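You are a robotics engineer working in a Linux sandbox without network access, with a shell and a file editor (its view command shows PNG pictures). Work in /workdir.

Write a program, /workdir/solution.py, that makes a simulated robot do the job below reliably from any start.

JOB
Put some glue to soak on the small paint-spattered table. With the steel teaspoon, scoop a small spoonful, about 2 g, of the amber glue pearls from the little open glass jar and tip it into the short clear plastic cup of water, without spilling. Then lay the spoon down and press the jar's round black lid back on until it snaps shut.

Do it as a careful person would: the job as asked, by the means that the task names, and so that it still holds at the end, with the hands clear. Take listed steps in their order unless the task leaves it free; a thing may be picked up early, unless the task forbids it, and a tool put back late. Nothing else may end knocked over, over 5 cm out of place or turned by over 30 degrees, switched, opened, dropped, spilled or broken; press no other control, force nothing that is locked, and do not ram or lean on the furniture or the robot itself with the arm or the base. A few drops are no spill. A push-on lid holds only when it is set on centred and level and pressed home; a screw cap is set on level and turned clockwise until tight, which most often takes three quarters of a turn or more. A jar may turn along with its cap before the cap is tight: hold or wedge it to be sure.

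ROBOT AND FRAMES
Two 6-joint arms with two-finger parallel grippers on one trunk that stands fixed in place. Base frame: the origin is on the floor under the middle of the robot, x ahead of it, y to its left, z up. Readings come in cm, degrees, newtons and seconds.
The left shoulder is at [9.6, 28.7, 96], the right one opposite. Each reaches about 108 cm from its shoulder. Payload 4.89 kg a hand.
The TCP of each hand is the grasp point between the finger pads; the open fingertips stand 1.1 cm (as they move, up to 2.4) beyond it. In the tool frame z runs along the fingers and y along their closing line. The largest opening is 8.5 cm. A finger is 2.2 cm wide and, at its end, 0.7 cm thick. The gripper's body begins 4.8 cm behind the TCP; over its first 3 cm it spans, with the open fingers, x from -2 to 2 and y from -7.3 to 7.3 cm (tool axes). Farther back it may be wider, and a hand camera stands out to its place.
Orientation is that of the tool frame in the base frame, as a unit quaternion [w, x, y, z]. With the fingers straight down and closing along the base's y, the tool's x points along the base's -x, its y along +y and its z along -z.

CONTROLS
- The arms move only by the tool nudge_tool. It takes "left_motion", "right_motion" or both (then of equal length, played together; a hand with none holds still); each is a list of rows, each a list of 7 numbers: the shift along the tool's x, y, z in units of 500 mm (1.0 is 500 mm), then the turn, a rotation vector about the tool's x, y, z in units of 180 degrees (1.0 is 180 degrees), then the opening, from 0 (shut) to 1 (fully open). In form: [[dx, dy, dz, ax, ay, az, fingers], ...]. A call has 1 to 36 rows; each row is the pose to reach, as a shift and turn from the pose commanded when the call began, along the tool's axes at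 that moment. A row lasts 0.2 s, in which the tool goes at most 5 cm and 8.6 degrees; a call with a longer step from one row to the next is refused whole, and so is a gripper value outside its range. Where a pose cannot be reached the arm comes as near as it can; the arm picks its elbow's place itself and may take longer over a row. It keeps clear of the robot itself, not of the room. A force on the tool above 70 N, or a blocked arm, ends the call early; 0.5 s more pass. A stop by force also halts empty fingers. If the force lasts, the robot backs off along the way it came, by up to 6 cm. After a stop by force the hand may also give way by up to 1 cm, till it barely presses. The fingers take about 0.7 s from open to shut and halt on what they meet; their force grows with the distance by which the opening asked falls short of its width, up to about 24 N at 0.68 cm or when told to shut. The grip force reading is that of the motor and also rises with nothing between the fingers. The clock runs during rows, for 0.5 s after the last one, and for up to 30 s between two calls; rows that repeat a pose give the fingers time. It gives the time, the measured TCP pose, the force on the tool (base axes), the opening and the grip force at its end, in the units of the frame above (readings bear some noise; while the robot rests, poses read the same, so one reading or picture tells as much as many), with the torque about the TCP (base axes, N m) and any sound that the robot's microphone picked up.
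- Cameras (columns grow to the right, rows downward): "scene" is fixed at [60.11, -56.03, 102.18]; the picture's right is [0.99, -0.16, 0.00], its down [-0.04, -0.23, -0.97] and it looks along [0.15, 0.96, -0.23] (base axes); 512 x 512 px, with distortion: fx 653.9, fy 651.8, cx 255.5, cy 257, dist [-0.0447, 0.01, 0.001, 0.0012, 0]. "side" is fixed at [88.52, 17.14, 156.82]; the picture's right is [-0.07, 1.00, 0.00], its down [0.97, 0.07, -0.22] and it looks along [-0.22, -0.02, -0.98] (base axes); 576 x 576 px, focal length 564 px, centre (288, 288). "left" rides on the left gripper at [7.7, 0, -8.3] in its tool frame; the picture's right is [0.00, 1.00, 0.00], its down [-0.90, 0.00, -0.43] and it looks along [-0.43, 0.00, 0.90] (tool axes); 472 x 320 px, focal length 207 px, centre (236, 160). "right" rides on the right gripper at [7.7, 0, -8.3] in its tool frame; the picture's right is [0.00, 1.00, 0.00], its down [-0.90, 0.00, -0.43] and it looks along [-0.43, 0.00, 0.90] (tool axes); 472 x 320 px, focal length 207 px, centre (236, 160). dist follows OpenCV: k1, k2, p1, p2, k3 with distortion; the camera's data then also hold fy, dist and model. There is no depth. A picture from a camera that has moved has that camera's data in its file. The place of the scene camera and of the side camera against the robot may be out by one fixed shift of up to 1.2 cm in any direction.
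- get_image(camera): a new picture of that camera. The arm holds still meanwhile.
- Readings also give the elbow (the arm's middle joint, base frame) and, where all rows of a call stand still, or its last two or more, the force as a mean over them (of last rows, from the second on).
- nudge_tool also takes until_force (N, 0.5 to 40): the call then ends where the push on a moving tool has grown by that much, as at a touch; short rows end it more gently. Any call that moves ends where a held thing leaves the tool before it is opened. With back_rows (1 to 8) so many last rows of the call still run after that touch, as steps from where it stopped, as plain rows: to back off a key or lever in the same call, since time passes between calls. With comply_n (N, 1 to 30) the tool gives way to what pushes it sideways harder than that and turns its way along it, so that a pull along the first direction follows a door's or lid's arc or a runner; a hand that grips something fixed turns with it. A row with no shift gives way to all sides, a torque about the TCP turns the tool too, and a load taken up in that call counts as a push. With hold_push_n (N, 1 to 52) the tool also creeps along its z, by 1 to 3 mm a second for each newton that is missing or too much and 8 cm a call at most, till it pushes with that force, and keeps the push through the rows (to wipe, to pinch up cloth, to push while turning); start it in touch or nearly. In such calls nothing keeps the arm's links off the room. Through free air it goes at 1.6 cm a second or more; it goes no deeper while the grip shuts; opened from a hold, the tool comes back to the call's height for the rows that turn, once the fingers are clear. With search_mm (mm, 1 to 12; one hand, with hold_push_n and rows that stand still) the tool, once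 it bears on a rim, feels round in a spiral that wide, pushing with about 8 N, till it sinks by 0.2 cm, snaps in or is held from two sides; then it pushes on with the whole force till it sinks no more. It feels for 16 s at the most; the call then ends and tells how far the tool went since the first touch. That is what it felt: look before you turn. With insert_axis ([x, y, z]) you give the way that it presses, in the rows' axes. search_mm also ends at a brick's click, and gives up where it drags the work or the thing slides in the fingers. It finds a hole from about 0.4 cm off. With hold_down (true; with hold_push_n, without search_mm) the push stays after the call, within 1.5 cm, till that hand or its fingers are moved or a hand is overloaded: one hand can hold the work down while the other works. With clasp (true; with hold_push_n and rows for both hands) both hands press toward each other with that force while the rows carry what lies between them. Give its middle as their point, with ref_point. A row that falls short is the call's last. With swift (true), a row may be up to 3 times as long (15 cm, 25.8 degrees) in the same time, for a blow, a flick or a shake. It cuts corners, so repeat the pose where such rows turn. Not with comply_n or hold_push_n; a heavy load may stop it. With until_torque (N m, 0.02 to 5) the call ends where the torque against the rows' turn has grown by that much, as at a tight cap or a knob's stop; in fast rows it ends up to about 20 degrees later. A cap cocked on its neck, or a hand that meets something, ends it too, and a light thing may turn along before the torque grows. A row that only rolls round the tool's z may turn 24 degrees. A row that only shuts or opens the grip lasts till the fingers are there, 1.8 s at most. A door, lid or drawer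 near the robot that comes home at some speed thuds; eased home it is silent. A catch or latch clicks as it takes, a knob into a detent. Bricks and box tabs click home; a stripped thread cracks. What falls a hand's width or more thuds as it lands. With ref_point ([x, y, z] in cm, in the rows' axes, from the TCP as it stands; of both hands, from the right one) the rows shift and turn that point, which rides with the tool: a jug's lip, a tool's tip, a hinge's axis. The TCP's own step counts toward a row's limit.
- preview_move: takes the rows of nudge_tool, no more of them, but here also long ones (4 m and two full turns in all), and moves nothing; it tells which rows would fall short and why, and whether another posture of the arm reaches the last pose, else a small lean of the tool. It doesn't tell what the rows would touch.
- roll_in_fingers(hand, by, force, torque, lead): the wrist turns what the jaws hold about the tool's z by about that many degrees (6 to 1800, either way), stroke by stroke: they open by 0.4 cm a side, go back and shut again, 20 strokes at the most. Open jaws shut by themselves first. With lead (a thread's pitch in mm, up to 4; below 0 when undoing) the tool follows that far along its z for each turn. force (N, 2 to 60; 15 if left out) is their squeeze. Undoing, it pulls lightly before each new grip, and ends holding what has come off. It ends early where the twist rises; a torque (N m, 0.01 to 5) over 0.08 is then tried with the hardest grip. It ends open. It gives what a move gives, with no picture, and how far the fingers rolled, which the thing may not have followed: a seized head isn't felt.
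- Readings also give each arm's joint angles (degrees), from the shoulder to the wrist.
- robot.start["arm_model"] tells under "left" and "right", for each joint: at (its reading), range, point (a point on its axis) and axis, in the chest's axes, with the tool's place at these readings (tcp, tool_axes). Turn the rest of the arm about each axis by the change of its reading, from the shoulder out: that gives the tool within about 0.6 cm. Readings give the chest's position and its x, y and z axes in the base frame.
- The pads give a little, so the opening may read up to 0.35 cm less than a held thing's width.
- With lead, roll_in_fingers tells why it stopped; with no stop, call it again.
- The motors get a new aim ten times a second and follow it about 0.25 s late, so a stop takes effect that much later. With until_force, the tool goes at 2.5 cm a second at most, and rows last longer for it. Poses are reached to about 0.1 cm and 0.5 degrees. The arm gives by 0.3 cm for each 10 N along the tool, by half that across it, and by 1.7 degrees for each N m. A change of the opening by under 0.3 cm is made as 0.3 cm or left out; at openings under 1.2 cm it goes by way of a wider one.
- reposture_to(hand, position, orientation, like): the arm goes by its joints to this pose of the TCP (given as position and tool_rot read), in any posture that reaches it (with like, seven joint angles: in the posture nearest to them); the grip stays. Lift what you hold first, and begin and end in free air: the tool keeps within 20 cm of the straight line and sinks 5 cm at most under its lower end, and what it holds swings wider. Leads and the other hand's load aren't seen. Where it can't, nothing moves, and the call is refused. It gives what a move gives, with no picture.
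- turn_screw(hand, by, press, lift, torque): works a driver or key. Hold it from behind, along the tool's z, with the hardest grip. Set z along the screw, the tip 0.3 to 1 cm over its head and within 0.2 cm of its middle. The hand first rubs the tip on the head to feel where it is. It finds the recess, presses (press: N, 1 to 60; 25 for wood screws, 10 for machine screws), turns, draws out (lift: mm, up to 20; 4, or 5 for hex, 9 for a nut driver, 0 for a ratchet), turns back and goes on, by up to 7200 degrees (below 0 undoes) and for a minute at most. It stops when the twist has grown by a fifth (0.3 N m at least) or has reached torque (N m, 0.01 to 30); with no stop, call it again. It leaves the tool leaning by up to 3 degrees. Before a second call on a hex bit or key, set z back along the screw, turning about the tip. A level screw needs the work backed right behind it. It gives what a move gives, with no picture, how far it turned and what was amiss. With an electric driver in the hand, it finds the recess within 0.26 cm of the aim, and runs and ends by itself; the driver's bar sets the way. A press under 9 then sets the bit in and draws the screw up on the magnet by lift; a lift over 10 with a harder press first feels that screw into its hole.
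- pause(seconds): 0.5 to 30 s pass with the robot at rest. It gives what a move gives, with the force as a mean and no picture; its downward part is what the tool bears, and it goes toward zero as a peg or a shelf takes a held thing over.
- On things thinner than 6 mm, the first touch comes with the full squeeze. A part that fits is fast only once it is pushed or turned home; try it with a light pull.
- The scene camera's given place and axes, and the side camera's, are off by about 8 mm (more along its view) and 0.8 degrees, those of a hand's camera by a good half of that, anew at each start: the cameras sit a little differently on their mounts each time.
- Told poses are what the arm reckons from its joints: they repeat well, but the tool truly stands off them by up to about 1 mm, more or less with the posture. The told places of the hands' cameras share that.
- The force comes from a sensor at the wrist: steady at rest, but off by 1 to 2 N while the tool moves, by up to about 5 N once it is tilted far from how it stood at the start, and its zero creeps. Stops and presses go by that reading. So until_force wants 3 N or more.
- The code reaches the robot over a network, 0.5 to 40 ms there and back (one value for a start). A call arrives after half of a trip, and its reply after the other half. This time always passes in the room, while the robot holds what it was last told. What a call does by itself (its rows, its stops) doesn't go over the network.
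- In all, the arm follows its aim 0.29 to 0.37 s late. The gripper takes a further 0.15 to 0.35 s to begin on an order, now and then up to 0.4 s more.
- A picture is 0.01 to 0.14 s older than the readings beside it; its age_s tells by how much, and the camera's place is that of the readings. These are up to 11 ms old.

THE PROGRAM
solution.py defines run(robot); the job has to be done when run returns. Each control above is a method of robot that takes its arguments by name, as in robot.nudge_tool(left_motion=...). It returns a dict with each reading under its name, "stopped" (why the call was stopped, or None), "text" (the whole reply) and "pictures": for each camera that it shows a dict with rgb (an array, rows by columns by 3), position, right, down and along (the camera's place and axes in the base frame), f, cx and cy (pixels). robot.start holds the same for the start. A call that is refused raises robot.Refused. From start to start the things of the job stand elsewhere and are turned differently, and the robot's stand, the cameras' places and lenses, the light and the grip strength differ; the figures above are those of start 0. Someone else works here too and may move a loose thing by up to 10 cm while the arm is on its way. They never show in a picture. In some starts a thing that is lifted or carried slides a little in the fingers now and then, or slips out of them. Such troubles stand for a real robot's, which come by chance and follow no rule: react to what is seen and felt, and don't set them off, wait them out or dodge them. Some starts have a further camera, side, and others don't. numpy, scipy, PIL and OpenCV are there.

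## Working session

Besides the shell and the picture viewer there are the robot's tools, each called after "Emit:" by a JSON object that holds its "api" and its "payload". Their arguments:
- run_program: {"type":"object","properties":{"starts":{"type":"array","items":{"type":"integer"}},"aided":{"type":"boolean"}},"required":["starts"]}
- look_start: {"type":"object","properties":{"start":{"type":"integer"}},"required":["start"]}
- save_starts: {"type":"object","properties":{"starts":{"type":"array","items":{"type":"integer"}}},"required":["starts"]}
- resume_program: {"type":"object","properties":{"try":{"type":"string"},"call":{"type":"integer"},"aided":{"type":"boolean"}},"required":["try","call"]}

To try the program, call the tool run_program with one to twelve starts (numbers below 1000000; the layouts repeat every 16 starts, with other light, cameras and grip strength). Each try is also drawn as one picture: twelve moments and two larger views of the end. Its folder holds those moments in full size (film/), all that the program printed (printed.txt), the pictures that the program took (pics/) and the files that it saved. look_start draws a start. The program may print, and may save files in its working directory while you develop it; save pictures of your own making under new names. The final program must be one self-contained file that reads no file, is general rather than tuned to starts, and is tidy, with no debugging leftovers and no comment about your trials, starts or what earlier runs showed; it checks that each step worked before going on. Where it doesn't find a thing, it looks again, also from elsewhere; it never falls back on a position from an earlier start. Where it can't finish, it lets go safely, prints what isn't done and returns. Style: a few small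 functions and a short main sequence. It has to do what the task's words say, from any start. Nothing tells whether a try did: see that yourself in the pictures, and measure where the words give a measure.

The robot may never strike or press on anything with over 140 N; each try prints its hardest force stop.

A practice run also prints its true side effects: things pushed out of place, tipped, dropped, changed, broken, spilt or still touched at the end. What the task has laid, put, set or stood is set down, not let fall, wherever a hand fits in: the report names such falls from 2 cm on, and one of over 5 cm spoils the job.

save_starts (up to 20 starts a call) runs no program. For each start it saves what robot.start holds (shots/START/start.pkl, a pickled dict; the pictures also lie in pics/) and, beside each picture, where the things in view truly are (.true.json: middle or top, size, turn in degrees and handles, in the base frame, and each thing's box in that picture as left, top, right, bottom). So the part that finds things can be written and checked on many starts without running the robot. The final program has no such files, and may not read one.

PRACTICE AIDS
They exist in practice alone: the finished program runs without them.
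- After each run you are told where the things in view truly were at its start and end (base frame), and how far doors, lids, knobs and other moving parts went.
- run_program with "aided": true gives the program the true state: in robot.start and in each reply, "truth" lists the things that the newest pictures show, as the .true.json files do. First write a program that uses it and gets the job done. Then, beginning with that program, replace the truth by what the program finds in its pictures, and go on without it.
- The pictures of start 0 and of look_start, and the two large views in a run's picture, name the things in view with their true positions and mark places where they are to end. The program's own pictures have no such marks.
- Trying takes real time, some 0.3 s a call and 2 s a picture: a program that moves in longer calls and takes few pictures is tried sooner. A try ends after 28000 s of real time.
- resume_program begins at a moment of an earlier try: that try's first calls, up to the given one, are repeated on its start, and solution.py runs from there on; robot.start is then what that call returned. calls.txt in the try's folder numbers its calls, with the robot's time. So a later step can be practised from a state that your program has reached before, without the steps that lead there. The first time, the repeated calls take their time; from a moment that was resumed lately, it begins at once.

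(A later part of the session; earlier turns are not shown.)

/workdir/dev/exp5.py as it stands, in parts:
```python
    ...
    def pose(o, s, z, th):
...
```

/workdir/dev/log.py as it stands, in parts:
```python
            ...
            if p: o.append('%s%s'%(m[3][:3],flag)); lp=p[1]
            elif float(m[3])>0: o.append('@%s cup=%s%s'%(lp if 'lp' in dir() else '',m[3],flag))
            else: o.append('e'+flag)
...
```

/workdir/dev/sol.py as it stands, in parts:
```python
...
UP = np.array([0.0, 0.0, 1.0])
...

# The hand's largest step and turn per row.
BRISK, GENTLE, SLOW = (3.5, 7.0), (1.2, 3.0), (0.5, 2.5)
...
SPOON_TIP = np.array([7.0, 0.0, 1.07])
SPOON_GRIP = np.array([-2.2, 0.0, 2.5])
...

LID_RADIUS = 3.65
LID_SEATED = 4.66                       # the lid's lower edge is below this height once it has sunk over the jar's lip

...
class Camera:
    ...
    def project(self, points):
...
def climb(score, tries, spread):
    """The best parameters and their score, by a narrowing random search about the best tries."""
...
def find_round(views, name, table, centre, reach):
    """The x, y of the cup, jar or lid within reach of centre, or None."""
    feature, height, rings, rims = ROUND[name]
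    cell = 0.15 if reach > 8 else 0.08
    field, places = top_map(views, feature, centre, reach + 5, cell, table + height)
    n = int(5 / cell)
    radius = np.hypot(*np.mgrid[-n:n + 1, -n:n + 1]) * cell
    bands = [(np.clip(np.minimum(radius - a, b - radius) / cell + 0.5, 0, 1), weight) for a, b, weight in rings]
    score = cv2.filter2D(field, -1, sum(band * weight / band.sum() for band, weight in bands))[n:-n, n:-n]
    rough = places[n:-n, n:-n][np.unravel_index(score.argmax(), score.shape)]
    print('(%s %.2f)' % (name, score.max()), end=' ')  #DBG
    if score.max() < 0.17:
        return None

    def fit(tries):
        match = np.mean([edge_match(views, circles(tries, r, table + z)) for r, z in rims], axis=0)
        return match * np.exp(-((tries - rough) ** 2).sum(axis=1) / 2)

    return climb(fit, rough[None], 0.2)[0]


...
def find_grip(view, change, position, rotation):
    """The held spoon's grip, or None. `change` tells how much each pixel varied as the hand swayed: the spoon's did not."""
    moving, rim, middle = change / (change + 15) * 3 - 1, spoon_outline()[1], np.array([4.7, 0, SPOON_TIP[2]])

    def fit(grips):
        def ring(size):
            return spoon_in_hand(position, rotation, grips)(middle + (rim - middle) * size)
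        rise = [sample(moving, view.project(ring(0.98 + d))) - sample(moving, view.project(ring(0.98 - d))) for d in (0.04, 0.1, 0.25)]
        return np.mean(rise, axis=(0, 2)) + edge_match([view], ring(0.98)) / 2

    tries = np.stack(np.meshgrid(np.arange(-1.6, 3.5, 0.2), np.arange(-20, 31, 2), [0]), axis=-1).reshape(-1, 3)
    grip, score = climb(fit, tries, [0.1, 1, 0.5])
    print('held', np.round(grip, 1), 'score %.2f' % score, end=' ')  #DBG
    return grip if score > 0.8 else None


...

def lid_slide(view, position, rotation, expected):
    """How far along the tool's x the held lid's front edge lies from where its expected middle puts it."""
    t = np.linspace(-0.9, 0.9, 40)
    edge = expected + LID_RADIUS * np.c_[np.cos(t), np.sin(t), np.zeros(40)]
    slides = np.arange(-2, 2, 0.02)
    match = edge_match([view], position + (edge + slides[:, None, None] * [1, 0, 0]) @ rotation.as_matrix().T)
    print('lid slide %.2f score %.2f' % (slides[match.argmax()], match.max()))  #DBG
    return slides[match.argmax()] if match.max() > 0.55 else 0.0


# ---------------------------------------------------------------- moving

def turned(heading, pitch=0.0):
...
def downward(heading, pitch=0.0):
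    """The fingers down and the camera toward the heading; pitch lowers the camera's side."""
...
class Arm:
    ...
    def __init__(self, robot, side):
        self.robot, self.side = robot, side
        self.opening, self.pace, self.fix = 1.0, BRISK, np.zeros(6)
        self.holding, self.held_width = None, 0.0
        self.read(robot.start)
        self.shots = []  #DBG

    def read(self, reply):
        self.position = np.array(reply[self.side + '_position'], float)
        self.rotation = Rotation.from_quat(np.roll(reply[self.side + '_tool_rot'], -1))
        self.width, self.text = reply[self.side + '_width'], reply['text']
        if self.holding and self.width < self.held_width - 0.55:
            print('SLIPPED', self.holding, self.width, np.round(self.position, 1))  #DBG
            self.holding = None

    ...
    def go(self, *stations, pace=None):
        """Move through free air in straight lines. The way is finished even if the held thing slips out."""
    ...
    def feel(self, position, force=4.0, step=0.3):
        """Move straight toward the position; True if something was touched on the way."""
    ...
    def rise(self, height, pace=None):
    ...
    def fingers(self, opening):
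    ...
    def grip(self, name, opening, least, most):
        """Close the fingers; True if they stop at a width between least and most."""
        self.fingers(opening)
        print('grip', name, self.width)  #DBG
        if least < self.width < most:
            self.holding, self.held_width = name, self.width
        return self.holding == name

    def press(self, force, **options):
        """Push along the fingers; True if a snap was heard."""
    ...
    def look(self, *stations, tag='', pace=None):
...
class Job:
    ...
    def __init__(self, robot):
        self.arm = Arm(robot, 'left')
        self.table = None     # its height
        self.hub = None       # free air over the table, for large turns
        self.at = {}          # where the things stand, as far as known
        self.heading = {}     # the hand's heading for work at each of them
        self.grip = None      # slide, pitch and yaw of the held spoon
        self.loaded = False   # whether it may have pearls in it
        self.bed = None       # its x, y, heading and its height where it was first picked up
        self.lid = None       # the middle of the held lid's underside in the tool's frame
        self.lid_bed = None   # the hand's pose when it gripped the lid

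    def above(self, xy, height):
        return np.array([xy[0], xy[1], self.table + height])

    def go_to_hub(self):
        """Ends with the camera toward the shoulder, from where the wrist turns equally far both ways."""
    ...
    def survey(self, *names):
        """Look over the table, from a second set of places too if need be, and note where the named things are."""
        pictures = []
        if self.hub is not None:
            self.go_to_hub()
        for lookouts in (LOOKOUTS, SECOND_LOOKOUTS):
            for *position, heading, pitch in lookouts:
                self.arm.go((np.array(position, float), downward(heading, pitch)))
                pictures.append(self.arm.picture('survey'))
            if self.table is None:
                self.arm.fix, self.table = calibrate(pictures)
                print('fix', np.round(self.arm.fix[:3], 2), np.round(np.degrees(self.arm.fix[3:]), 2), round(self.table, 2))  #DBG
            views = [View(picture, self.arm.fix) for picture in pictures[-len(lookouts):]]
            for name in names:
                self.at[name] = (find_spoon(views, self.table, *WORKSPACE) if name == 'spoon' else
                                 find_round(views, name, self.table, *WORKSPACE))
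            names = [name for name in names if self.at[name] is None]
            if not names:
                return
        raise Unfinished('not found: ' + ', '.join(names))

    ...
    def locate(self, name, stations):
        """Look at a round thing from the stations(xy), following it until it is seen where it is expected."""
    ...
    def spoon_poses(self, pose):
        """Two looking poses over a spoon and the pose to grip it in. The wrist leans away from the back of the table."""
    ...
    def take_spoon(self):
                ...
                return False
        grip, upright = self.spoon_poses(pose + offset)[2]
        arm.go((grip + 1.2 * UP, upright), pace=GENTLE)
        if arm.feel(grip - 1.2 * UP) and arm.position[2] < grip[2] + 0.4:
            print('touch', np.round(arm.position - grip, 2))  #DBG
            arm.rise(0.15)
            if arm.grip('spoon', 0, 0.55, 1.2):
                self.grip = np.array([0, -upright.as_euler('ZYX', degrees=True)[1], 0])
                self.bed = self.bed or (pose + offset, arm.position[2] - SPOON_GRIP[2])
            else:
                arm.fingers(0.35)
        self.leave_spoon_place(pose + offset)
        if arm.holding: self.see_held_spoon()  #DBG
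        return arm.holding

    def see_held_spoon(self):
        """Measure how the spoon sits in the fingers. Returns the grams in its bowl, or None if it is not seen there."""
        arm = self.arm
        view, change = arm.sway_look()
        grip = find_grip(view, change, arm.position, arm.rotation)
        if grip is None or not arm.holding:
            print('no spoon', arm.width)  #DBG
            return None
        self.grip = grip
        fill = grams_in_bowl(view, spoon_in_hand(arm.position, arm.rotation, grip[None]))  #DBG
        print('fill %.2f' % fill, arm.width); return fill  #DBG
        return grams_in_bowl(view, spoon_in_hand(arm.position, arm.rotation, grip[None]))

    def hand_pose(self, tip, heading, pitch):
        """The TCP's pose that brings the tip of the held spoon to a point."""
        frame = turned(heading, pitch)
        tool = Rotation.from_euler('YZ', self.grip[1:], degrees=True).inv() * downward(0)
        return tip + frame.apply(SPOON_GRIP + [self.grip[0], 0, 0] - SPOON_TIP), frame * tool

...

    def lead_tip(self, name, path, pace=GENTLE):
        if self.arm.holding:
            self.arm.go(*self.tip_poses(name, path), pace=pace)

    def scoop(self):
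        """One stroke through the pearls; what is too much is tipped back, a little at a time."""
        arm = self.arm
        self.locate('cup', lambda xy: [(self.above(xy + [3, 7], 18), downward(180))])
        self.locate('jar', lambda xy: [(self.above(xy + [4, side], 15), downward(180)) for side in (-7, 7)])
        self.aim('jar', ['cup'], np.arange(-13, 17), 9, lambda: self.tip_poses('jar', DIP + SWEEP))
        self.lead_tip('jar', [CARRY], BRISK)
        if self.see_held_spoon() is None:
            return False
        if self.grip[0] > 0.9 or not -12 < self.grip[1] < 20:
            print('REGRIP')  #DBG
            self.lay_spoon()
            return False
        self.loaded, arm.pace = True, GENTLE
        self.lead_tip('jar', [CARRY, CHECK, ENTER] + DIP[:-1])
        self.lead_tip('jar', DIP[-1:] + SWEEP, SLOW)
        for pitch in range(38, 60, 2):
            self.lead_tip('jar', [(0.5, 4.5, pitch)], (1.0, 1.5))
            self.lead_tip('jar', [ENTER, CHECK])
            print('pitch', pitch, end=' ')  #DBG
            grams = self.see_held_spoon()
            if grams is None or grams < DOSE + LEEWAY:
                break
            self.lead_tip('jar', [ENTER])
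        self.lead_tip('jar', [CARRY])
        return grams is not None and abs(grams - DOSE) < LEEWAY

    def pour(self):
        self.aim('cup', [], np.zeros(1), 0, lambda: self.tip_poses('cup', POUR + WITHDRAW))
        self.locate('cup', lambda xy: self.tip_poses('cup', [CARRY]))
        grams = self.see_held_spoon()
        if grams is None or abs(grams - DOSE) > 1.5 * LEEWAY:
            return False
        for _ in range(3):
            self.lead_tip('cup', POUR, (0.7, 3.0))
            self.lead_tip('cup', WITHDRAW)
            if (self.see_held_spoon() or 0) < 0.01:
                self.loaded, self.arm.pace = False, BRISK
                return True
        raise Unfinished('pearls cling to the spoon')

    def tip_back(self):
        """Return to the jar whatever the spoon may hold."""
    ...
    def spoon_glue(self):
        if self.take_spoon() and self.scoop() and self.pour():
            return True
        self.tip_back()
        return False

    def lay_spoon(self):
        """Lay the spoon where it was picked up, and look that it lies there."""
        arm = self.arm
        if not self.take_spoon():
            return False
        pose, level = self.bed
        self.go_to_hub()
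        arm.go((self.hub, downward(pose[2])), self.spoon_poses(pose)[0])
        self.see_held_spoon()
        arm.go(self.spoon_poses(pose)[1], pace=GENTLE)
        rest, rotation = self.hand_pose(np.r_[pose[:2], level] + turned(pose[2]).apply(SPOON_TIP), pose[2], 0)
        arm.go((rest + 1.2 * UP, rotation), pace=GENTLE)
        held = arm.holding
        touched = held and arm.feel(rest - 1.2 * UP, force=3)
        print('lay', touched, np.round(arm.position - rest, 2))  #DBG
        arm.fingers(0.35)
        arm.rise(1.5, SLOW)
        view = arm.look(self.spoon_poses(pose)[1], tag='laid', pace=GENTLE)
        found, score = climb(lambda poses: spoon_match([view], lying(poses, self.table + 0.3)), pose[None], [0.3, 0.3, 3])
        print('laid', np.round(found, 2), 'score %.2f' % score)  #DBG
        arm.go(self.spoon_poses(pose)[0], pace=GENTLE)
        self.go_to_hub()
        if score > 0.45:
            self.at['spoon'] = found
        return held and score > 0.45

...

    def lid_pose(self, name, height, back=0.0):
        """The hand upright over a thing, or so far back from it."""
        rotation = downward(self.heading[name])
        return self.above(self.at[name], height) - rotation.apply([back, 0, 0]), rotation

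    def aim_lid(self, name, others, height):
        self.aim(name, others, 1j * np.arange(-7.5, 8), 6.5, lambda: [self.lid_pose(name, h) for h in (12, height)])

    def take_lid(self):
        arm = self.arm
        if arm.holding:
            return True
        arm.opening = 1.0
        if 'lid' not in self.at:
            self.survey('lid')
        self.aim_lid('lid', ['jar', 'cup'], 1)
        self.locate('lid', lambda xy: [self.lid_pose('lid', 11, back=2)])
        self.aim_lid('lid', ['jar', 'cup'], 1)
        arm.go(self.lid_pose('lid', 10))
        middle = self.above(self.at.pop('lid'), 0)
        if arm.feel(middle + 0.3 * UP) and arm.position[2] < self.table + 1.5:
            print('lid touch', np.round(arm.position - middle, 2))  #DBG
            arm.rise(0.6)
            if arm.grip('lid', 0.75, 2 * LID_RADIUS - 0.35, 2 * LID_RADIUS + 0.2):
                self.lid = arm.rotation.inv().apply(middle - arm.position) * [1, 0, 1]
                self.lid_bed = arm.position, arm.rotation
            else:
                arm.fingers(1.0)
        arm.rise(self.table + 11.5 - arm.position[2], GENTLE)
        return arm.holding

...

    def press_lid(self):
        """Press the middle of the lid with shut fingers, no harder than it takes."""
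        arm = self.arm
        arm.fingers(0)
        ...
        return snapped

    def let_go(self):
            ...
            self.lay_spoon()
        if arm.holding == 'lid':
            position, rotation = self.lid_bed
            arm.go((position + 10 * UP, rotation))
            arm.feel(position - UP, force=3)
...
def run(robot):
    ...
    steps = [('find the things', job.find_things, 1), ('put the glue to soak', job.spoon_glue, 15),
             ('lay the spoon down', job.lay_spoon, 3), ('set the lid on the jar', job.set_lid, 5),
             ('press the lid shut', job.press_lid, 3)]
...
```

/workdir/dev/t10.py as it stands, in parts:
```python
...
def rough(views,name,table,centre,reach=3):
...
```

```bash
cd /workdir && grep "held" runs/030_start56/log.txt | tail -3; python3 - <<'E'
s=open('dev/sol.py').read()
def rep(a,b):
    global s
    assert s.count(a)==1,(a,s.count(a)); s=s.replace(a,b)
def between(a,b,new):
    global s
    i=s.index(a); j=s.index(b,i); s=s[:i]+new+s[j:]
rep("LID_RADIUS = 3.65\n","")
rep("    return climb(fit, rough[None], 0.2)[0]\n","    return climb(fit, rough + np.mgrid[-1:1:0.08, -1:1:0.08].reshape(2, -1).T, 0.1)[0]\n")
rep("return grip if score > 0.8 else None","return grip if score > 0.7 else None")
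between("def lid_slide","# ---------------------------------------------------------------- moving",'''def has_shifted(before, now, point):
    """Whether the pattern that a held thing showed round a point has moved in the picture since."""
    column, row = before.project(point).astype(int)
    match = cv2.matchTemplate(now.rgb[row - 55:row + 55, column - 65:column + 65],
                              before.rgb[row - 30:row + 30, column - 40:column + 40], cv2.TM_CCOEFF_NORMED)
    print('lid slide', tuple(int(k) - 25 for k in np.unravel_index(match.argmax(), match.shape)), 'score %.2f %.2f' % (match.max(), match[22:29, 22:29].max()))  #DBG
    return match.max() > match[22:29, 22:29].max() + 0.03


''')
rep("        self.opening, self.pace, self.fix = 1.0, BRISK, np.zeros(6)\n        self.holding, self.held_width = None, 0.0\n","        self.opening, self.holding, self.pace, self.fix = 1.0, None, BRISK, np.zeros(6)\n")
rep("self.width < self.held_width - 0.55:","self.width < self.opening * FULL_WIDTH + 0.12:")
rep("            self.holding, self.held_width = name, self.width\n","            self.holding = name\n")
rep("# The hand's largest step","FULL_WIDTH = 8.5                        # of the open fingers\n# The hand's largest step")
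rep('''                self.bed = self.bed or (pose + offset, arm.position[2] - SPOON_GRIP[2])
''','''                self.bed = pose + offset if self.bed is None else self.bed
''')
rep("# its x, y, heading and its height where it was first picked up","# its x, y and heading where it was first picked up")
rep('''        if grip is None or not arm.holding:
''','''        if grip is None or arm.width < 0.36:    # narrower means gone, or rolled onto its edge
''')
between("    def hand_pose(","    def lead_tip(",'''    def spoon_sits_well(self):
        return self.see_held_spoon() is not None and self.grip[0] < 0.9 and -12 < self.grip[1] < 20

    def tip_poses(self, name, path):
        """TCP poses that lead the tip of the held spoon along a path over a vessel."""
        heading, from_tip = self.heading[name], SPOON_GRIP + [self.grip[0], 0, 0] - SPOON_TIP
        tool = Rotation.from_euler('YZ', self.grip[1:], degrees=True).inv() * downward(0)
        return [(self.above(self.at[name], height) + turned(heading).apply([ahead, 0, 0]) + turned(heading, pitch).apply(from_tip),
                 turned(heading, pitch) * tool) for ahead, height, pitch in path]

''')
between("        if self.see_held_spoon() is None:\n            return False\n        if self.grip[0] > 0.9","        self.loaded, arm.pace = True","        if not self.spoon_sits_well():\n            return False\n")
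rep("(self.see_held_spoon() or 0) < 0.01","(self.see_held_spoon() or 0) < 0.1")
rep('''        self.tip_back()
        return False
''','''        self.tip_back()
        if self.arm.holding and not self.spoon_sits_well():
            print('REGRIP')  #DBG
            self.lay_spoon()
        return False
''')
between("        pose, level = self.bed\n","        print('lay', touched",'''        pose = self.bed
        self.go_to_hub()
        arm.go((self.hub, downward(pose[2])), self.spoon_poses(pose)[0])
        self.see_held_spoon()
        rest, upright = self.spoon_poses(pose + turned(pose[2]).apply([self.grip[0], 0, 0]))[2]
        arm.go(self.spoon_poses(pose)[1], (rest + 3.5 * UP, upright), pace=GENTLE)
        held = touched = arm.holding and arm.feel(rest - UP, force=5)
''')
between("    def lid_pose(","    def aim_lid(",'''    def lid_pose(self, name, height, back=0.0, side=0.0):
        """The hand upright over a thing, or so far back and aside from it."""
        rotation = downward(self.heading[name])
        return self.above(self.at[name], height) - rotation.apply([back, side, 0]), rotation

''')
between("            if arm.grip('lid'","    def press_lid(",'''            if arm.grip('lid', 0.75, 6.95, 7.5):
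                self.lid = arm.position, arm.rotation, arm.look(tag='heldlid')
            else:
                arm.fingers(1.0)
        arm.rise(self.table + 11.5 - arm.position[2], GENTLE)
        return arm.holding

    def put_lid_back(self):
        arm, (position, rotation, _) = self.arm, self.lid
        print('REGRIP lid')  #DBG
        arm.go((self.above(position, 11.5), rotation))
        arm.feel(position - UP, force=5)
        arm.fingers(1.0)
        arm.rise(10, GENTLE)
        self.at['lid'] = position[:2]

    def set_lid(self):
        """Set the lid on the jar and feel round until it has sunk over the lip. A lid that sits askew is taken anew."""
        arm = self.arm
        if not self.take_lid():
            return False
        gripped, _, view = self.lid
        seat = gripped[2] + LID_SEATED
        self.aim_lid('jar', ['cup'], 5)
        self.locate('jar', lambda xy: [self.lid_pose('jar', 11.5, 7, side) for side in (5, 0, -5)])
        if not has_shifted(view, arm.look(self.lid_pose('jar', 11), tag='heldlid'), gripped) and arm.holding:
            arm.feel(self.lid_pose('jar', 5)[0], force=3, step=0.2)
            print('set', np.round(arm.position - self.above(self.at['jar'], 0), 2), 'gap %.2f' % (arm.position[2] - gripped[2]), arm.width)  #DBG
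            if arm.holding and arm.position[2] > seat:
                arm.press(9, search_mm=3)
                print('set', np.round(arm.position - self.above(self.at['jar'], 0), 2), 'gap %.2f' % (arm.position[2] - gripped[2]), arm.width)  #DBG
            if arm.holding and arm.position[2] < seat:
                self.at['jar'] = arm.position[:2]
                arm.fingers(1.0)
                arm.rise(4, GENTLE)
                return True
            arm.rise(5, SLOW)
        if arm.holding:
            self.put_lid_back()
        return False

''')
between("        if arm.holding == 'lid':","        if self.hub is not None:\n            self.go_to_hub()\n\n\ndef run","        if arm.holding == 'lid':\n            self.put_lid_back()\n")
between("        self.lid = None ","\n    def above(","        self.lid = None       # the hand's position, rotation and view as it gripped the lid\n")
rep("job.set_lid, 5)","job.set_lid, 8)")
open('dev/sol.py','w').write(s)
E
sed -i "s/elif l.startswith('lid slide'): .*/elif l.startswith('lid slide'): o.append(l[4:].replace(' score',''))/; s/elif float(m\[3\])>0:/elif float(m[3])>.05:/" dev/log.py
grep -n "" runs/030_start50/calls.txt | sed -n 110,135p | cut -d: -f2- | tr '\n' ';'; head -1 runs/030_start50/log.txt; grep "locate" runs/030_start50/log.txt | head -2
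```

```text
held [ 1.3 19.7  1.1] score 1.80 fill 1.89 0.68
held [ 1.6 22.6  0.6] score 1.98 fill 0.00 0.64
held [ 2.4 23.2 -1.1] score 1.79 fill 0.00 0.6
110 160.5 s nudge_tool;111 160.5 s get_image;112 162.0 s nudge_tool;113 162.0 s get_image;114 163.2 s nudge_tool;115 163.2 s get_image;116 165.5 s nudge_tool;117 165.5 s get_image;118 166.9 s nudge_tool;119 166.9 s get_image;120 168.8 s nudge_tool;121 168.8 s get_image;122 169.1 s preview_move;123 170.6 s nudge_tool;124 171.8 s nudge_tool;125 171.8 s get_image;126 173.2 s nudge_tool;127 173.3 s get_image;128 174.5 s nudge_tool;129 174.5 s get_image;130 176.4 s nudge_tool;131 176.5 s get_image;132 177.8 s nudge_tool;133 177.8 s get_image;134 179.7 s nudge_tool;135 179.7 s get_image;fix [-0.02  0.04  0.25] [-0.13  0.28  0.18] 65.98
(cup 0.38) locate cup [67.91 11.05] moved 0.01
(jar 0.49) locate jar [67.2  21.21] moved 0.07
```

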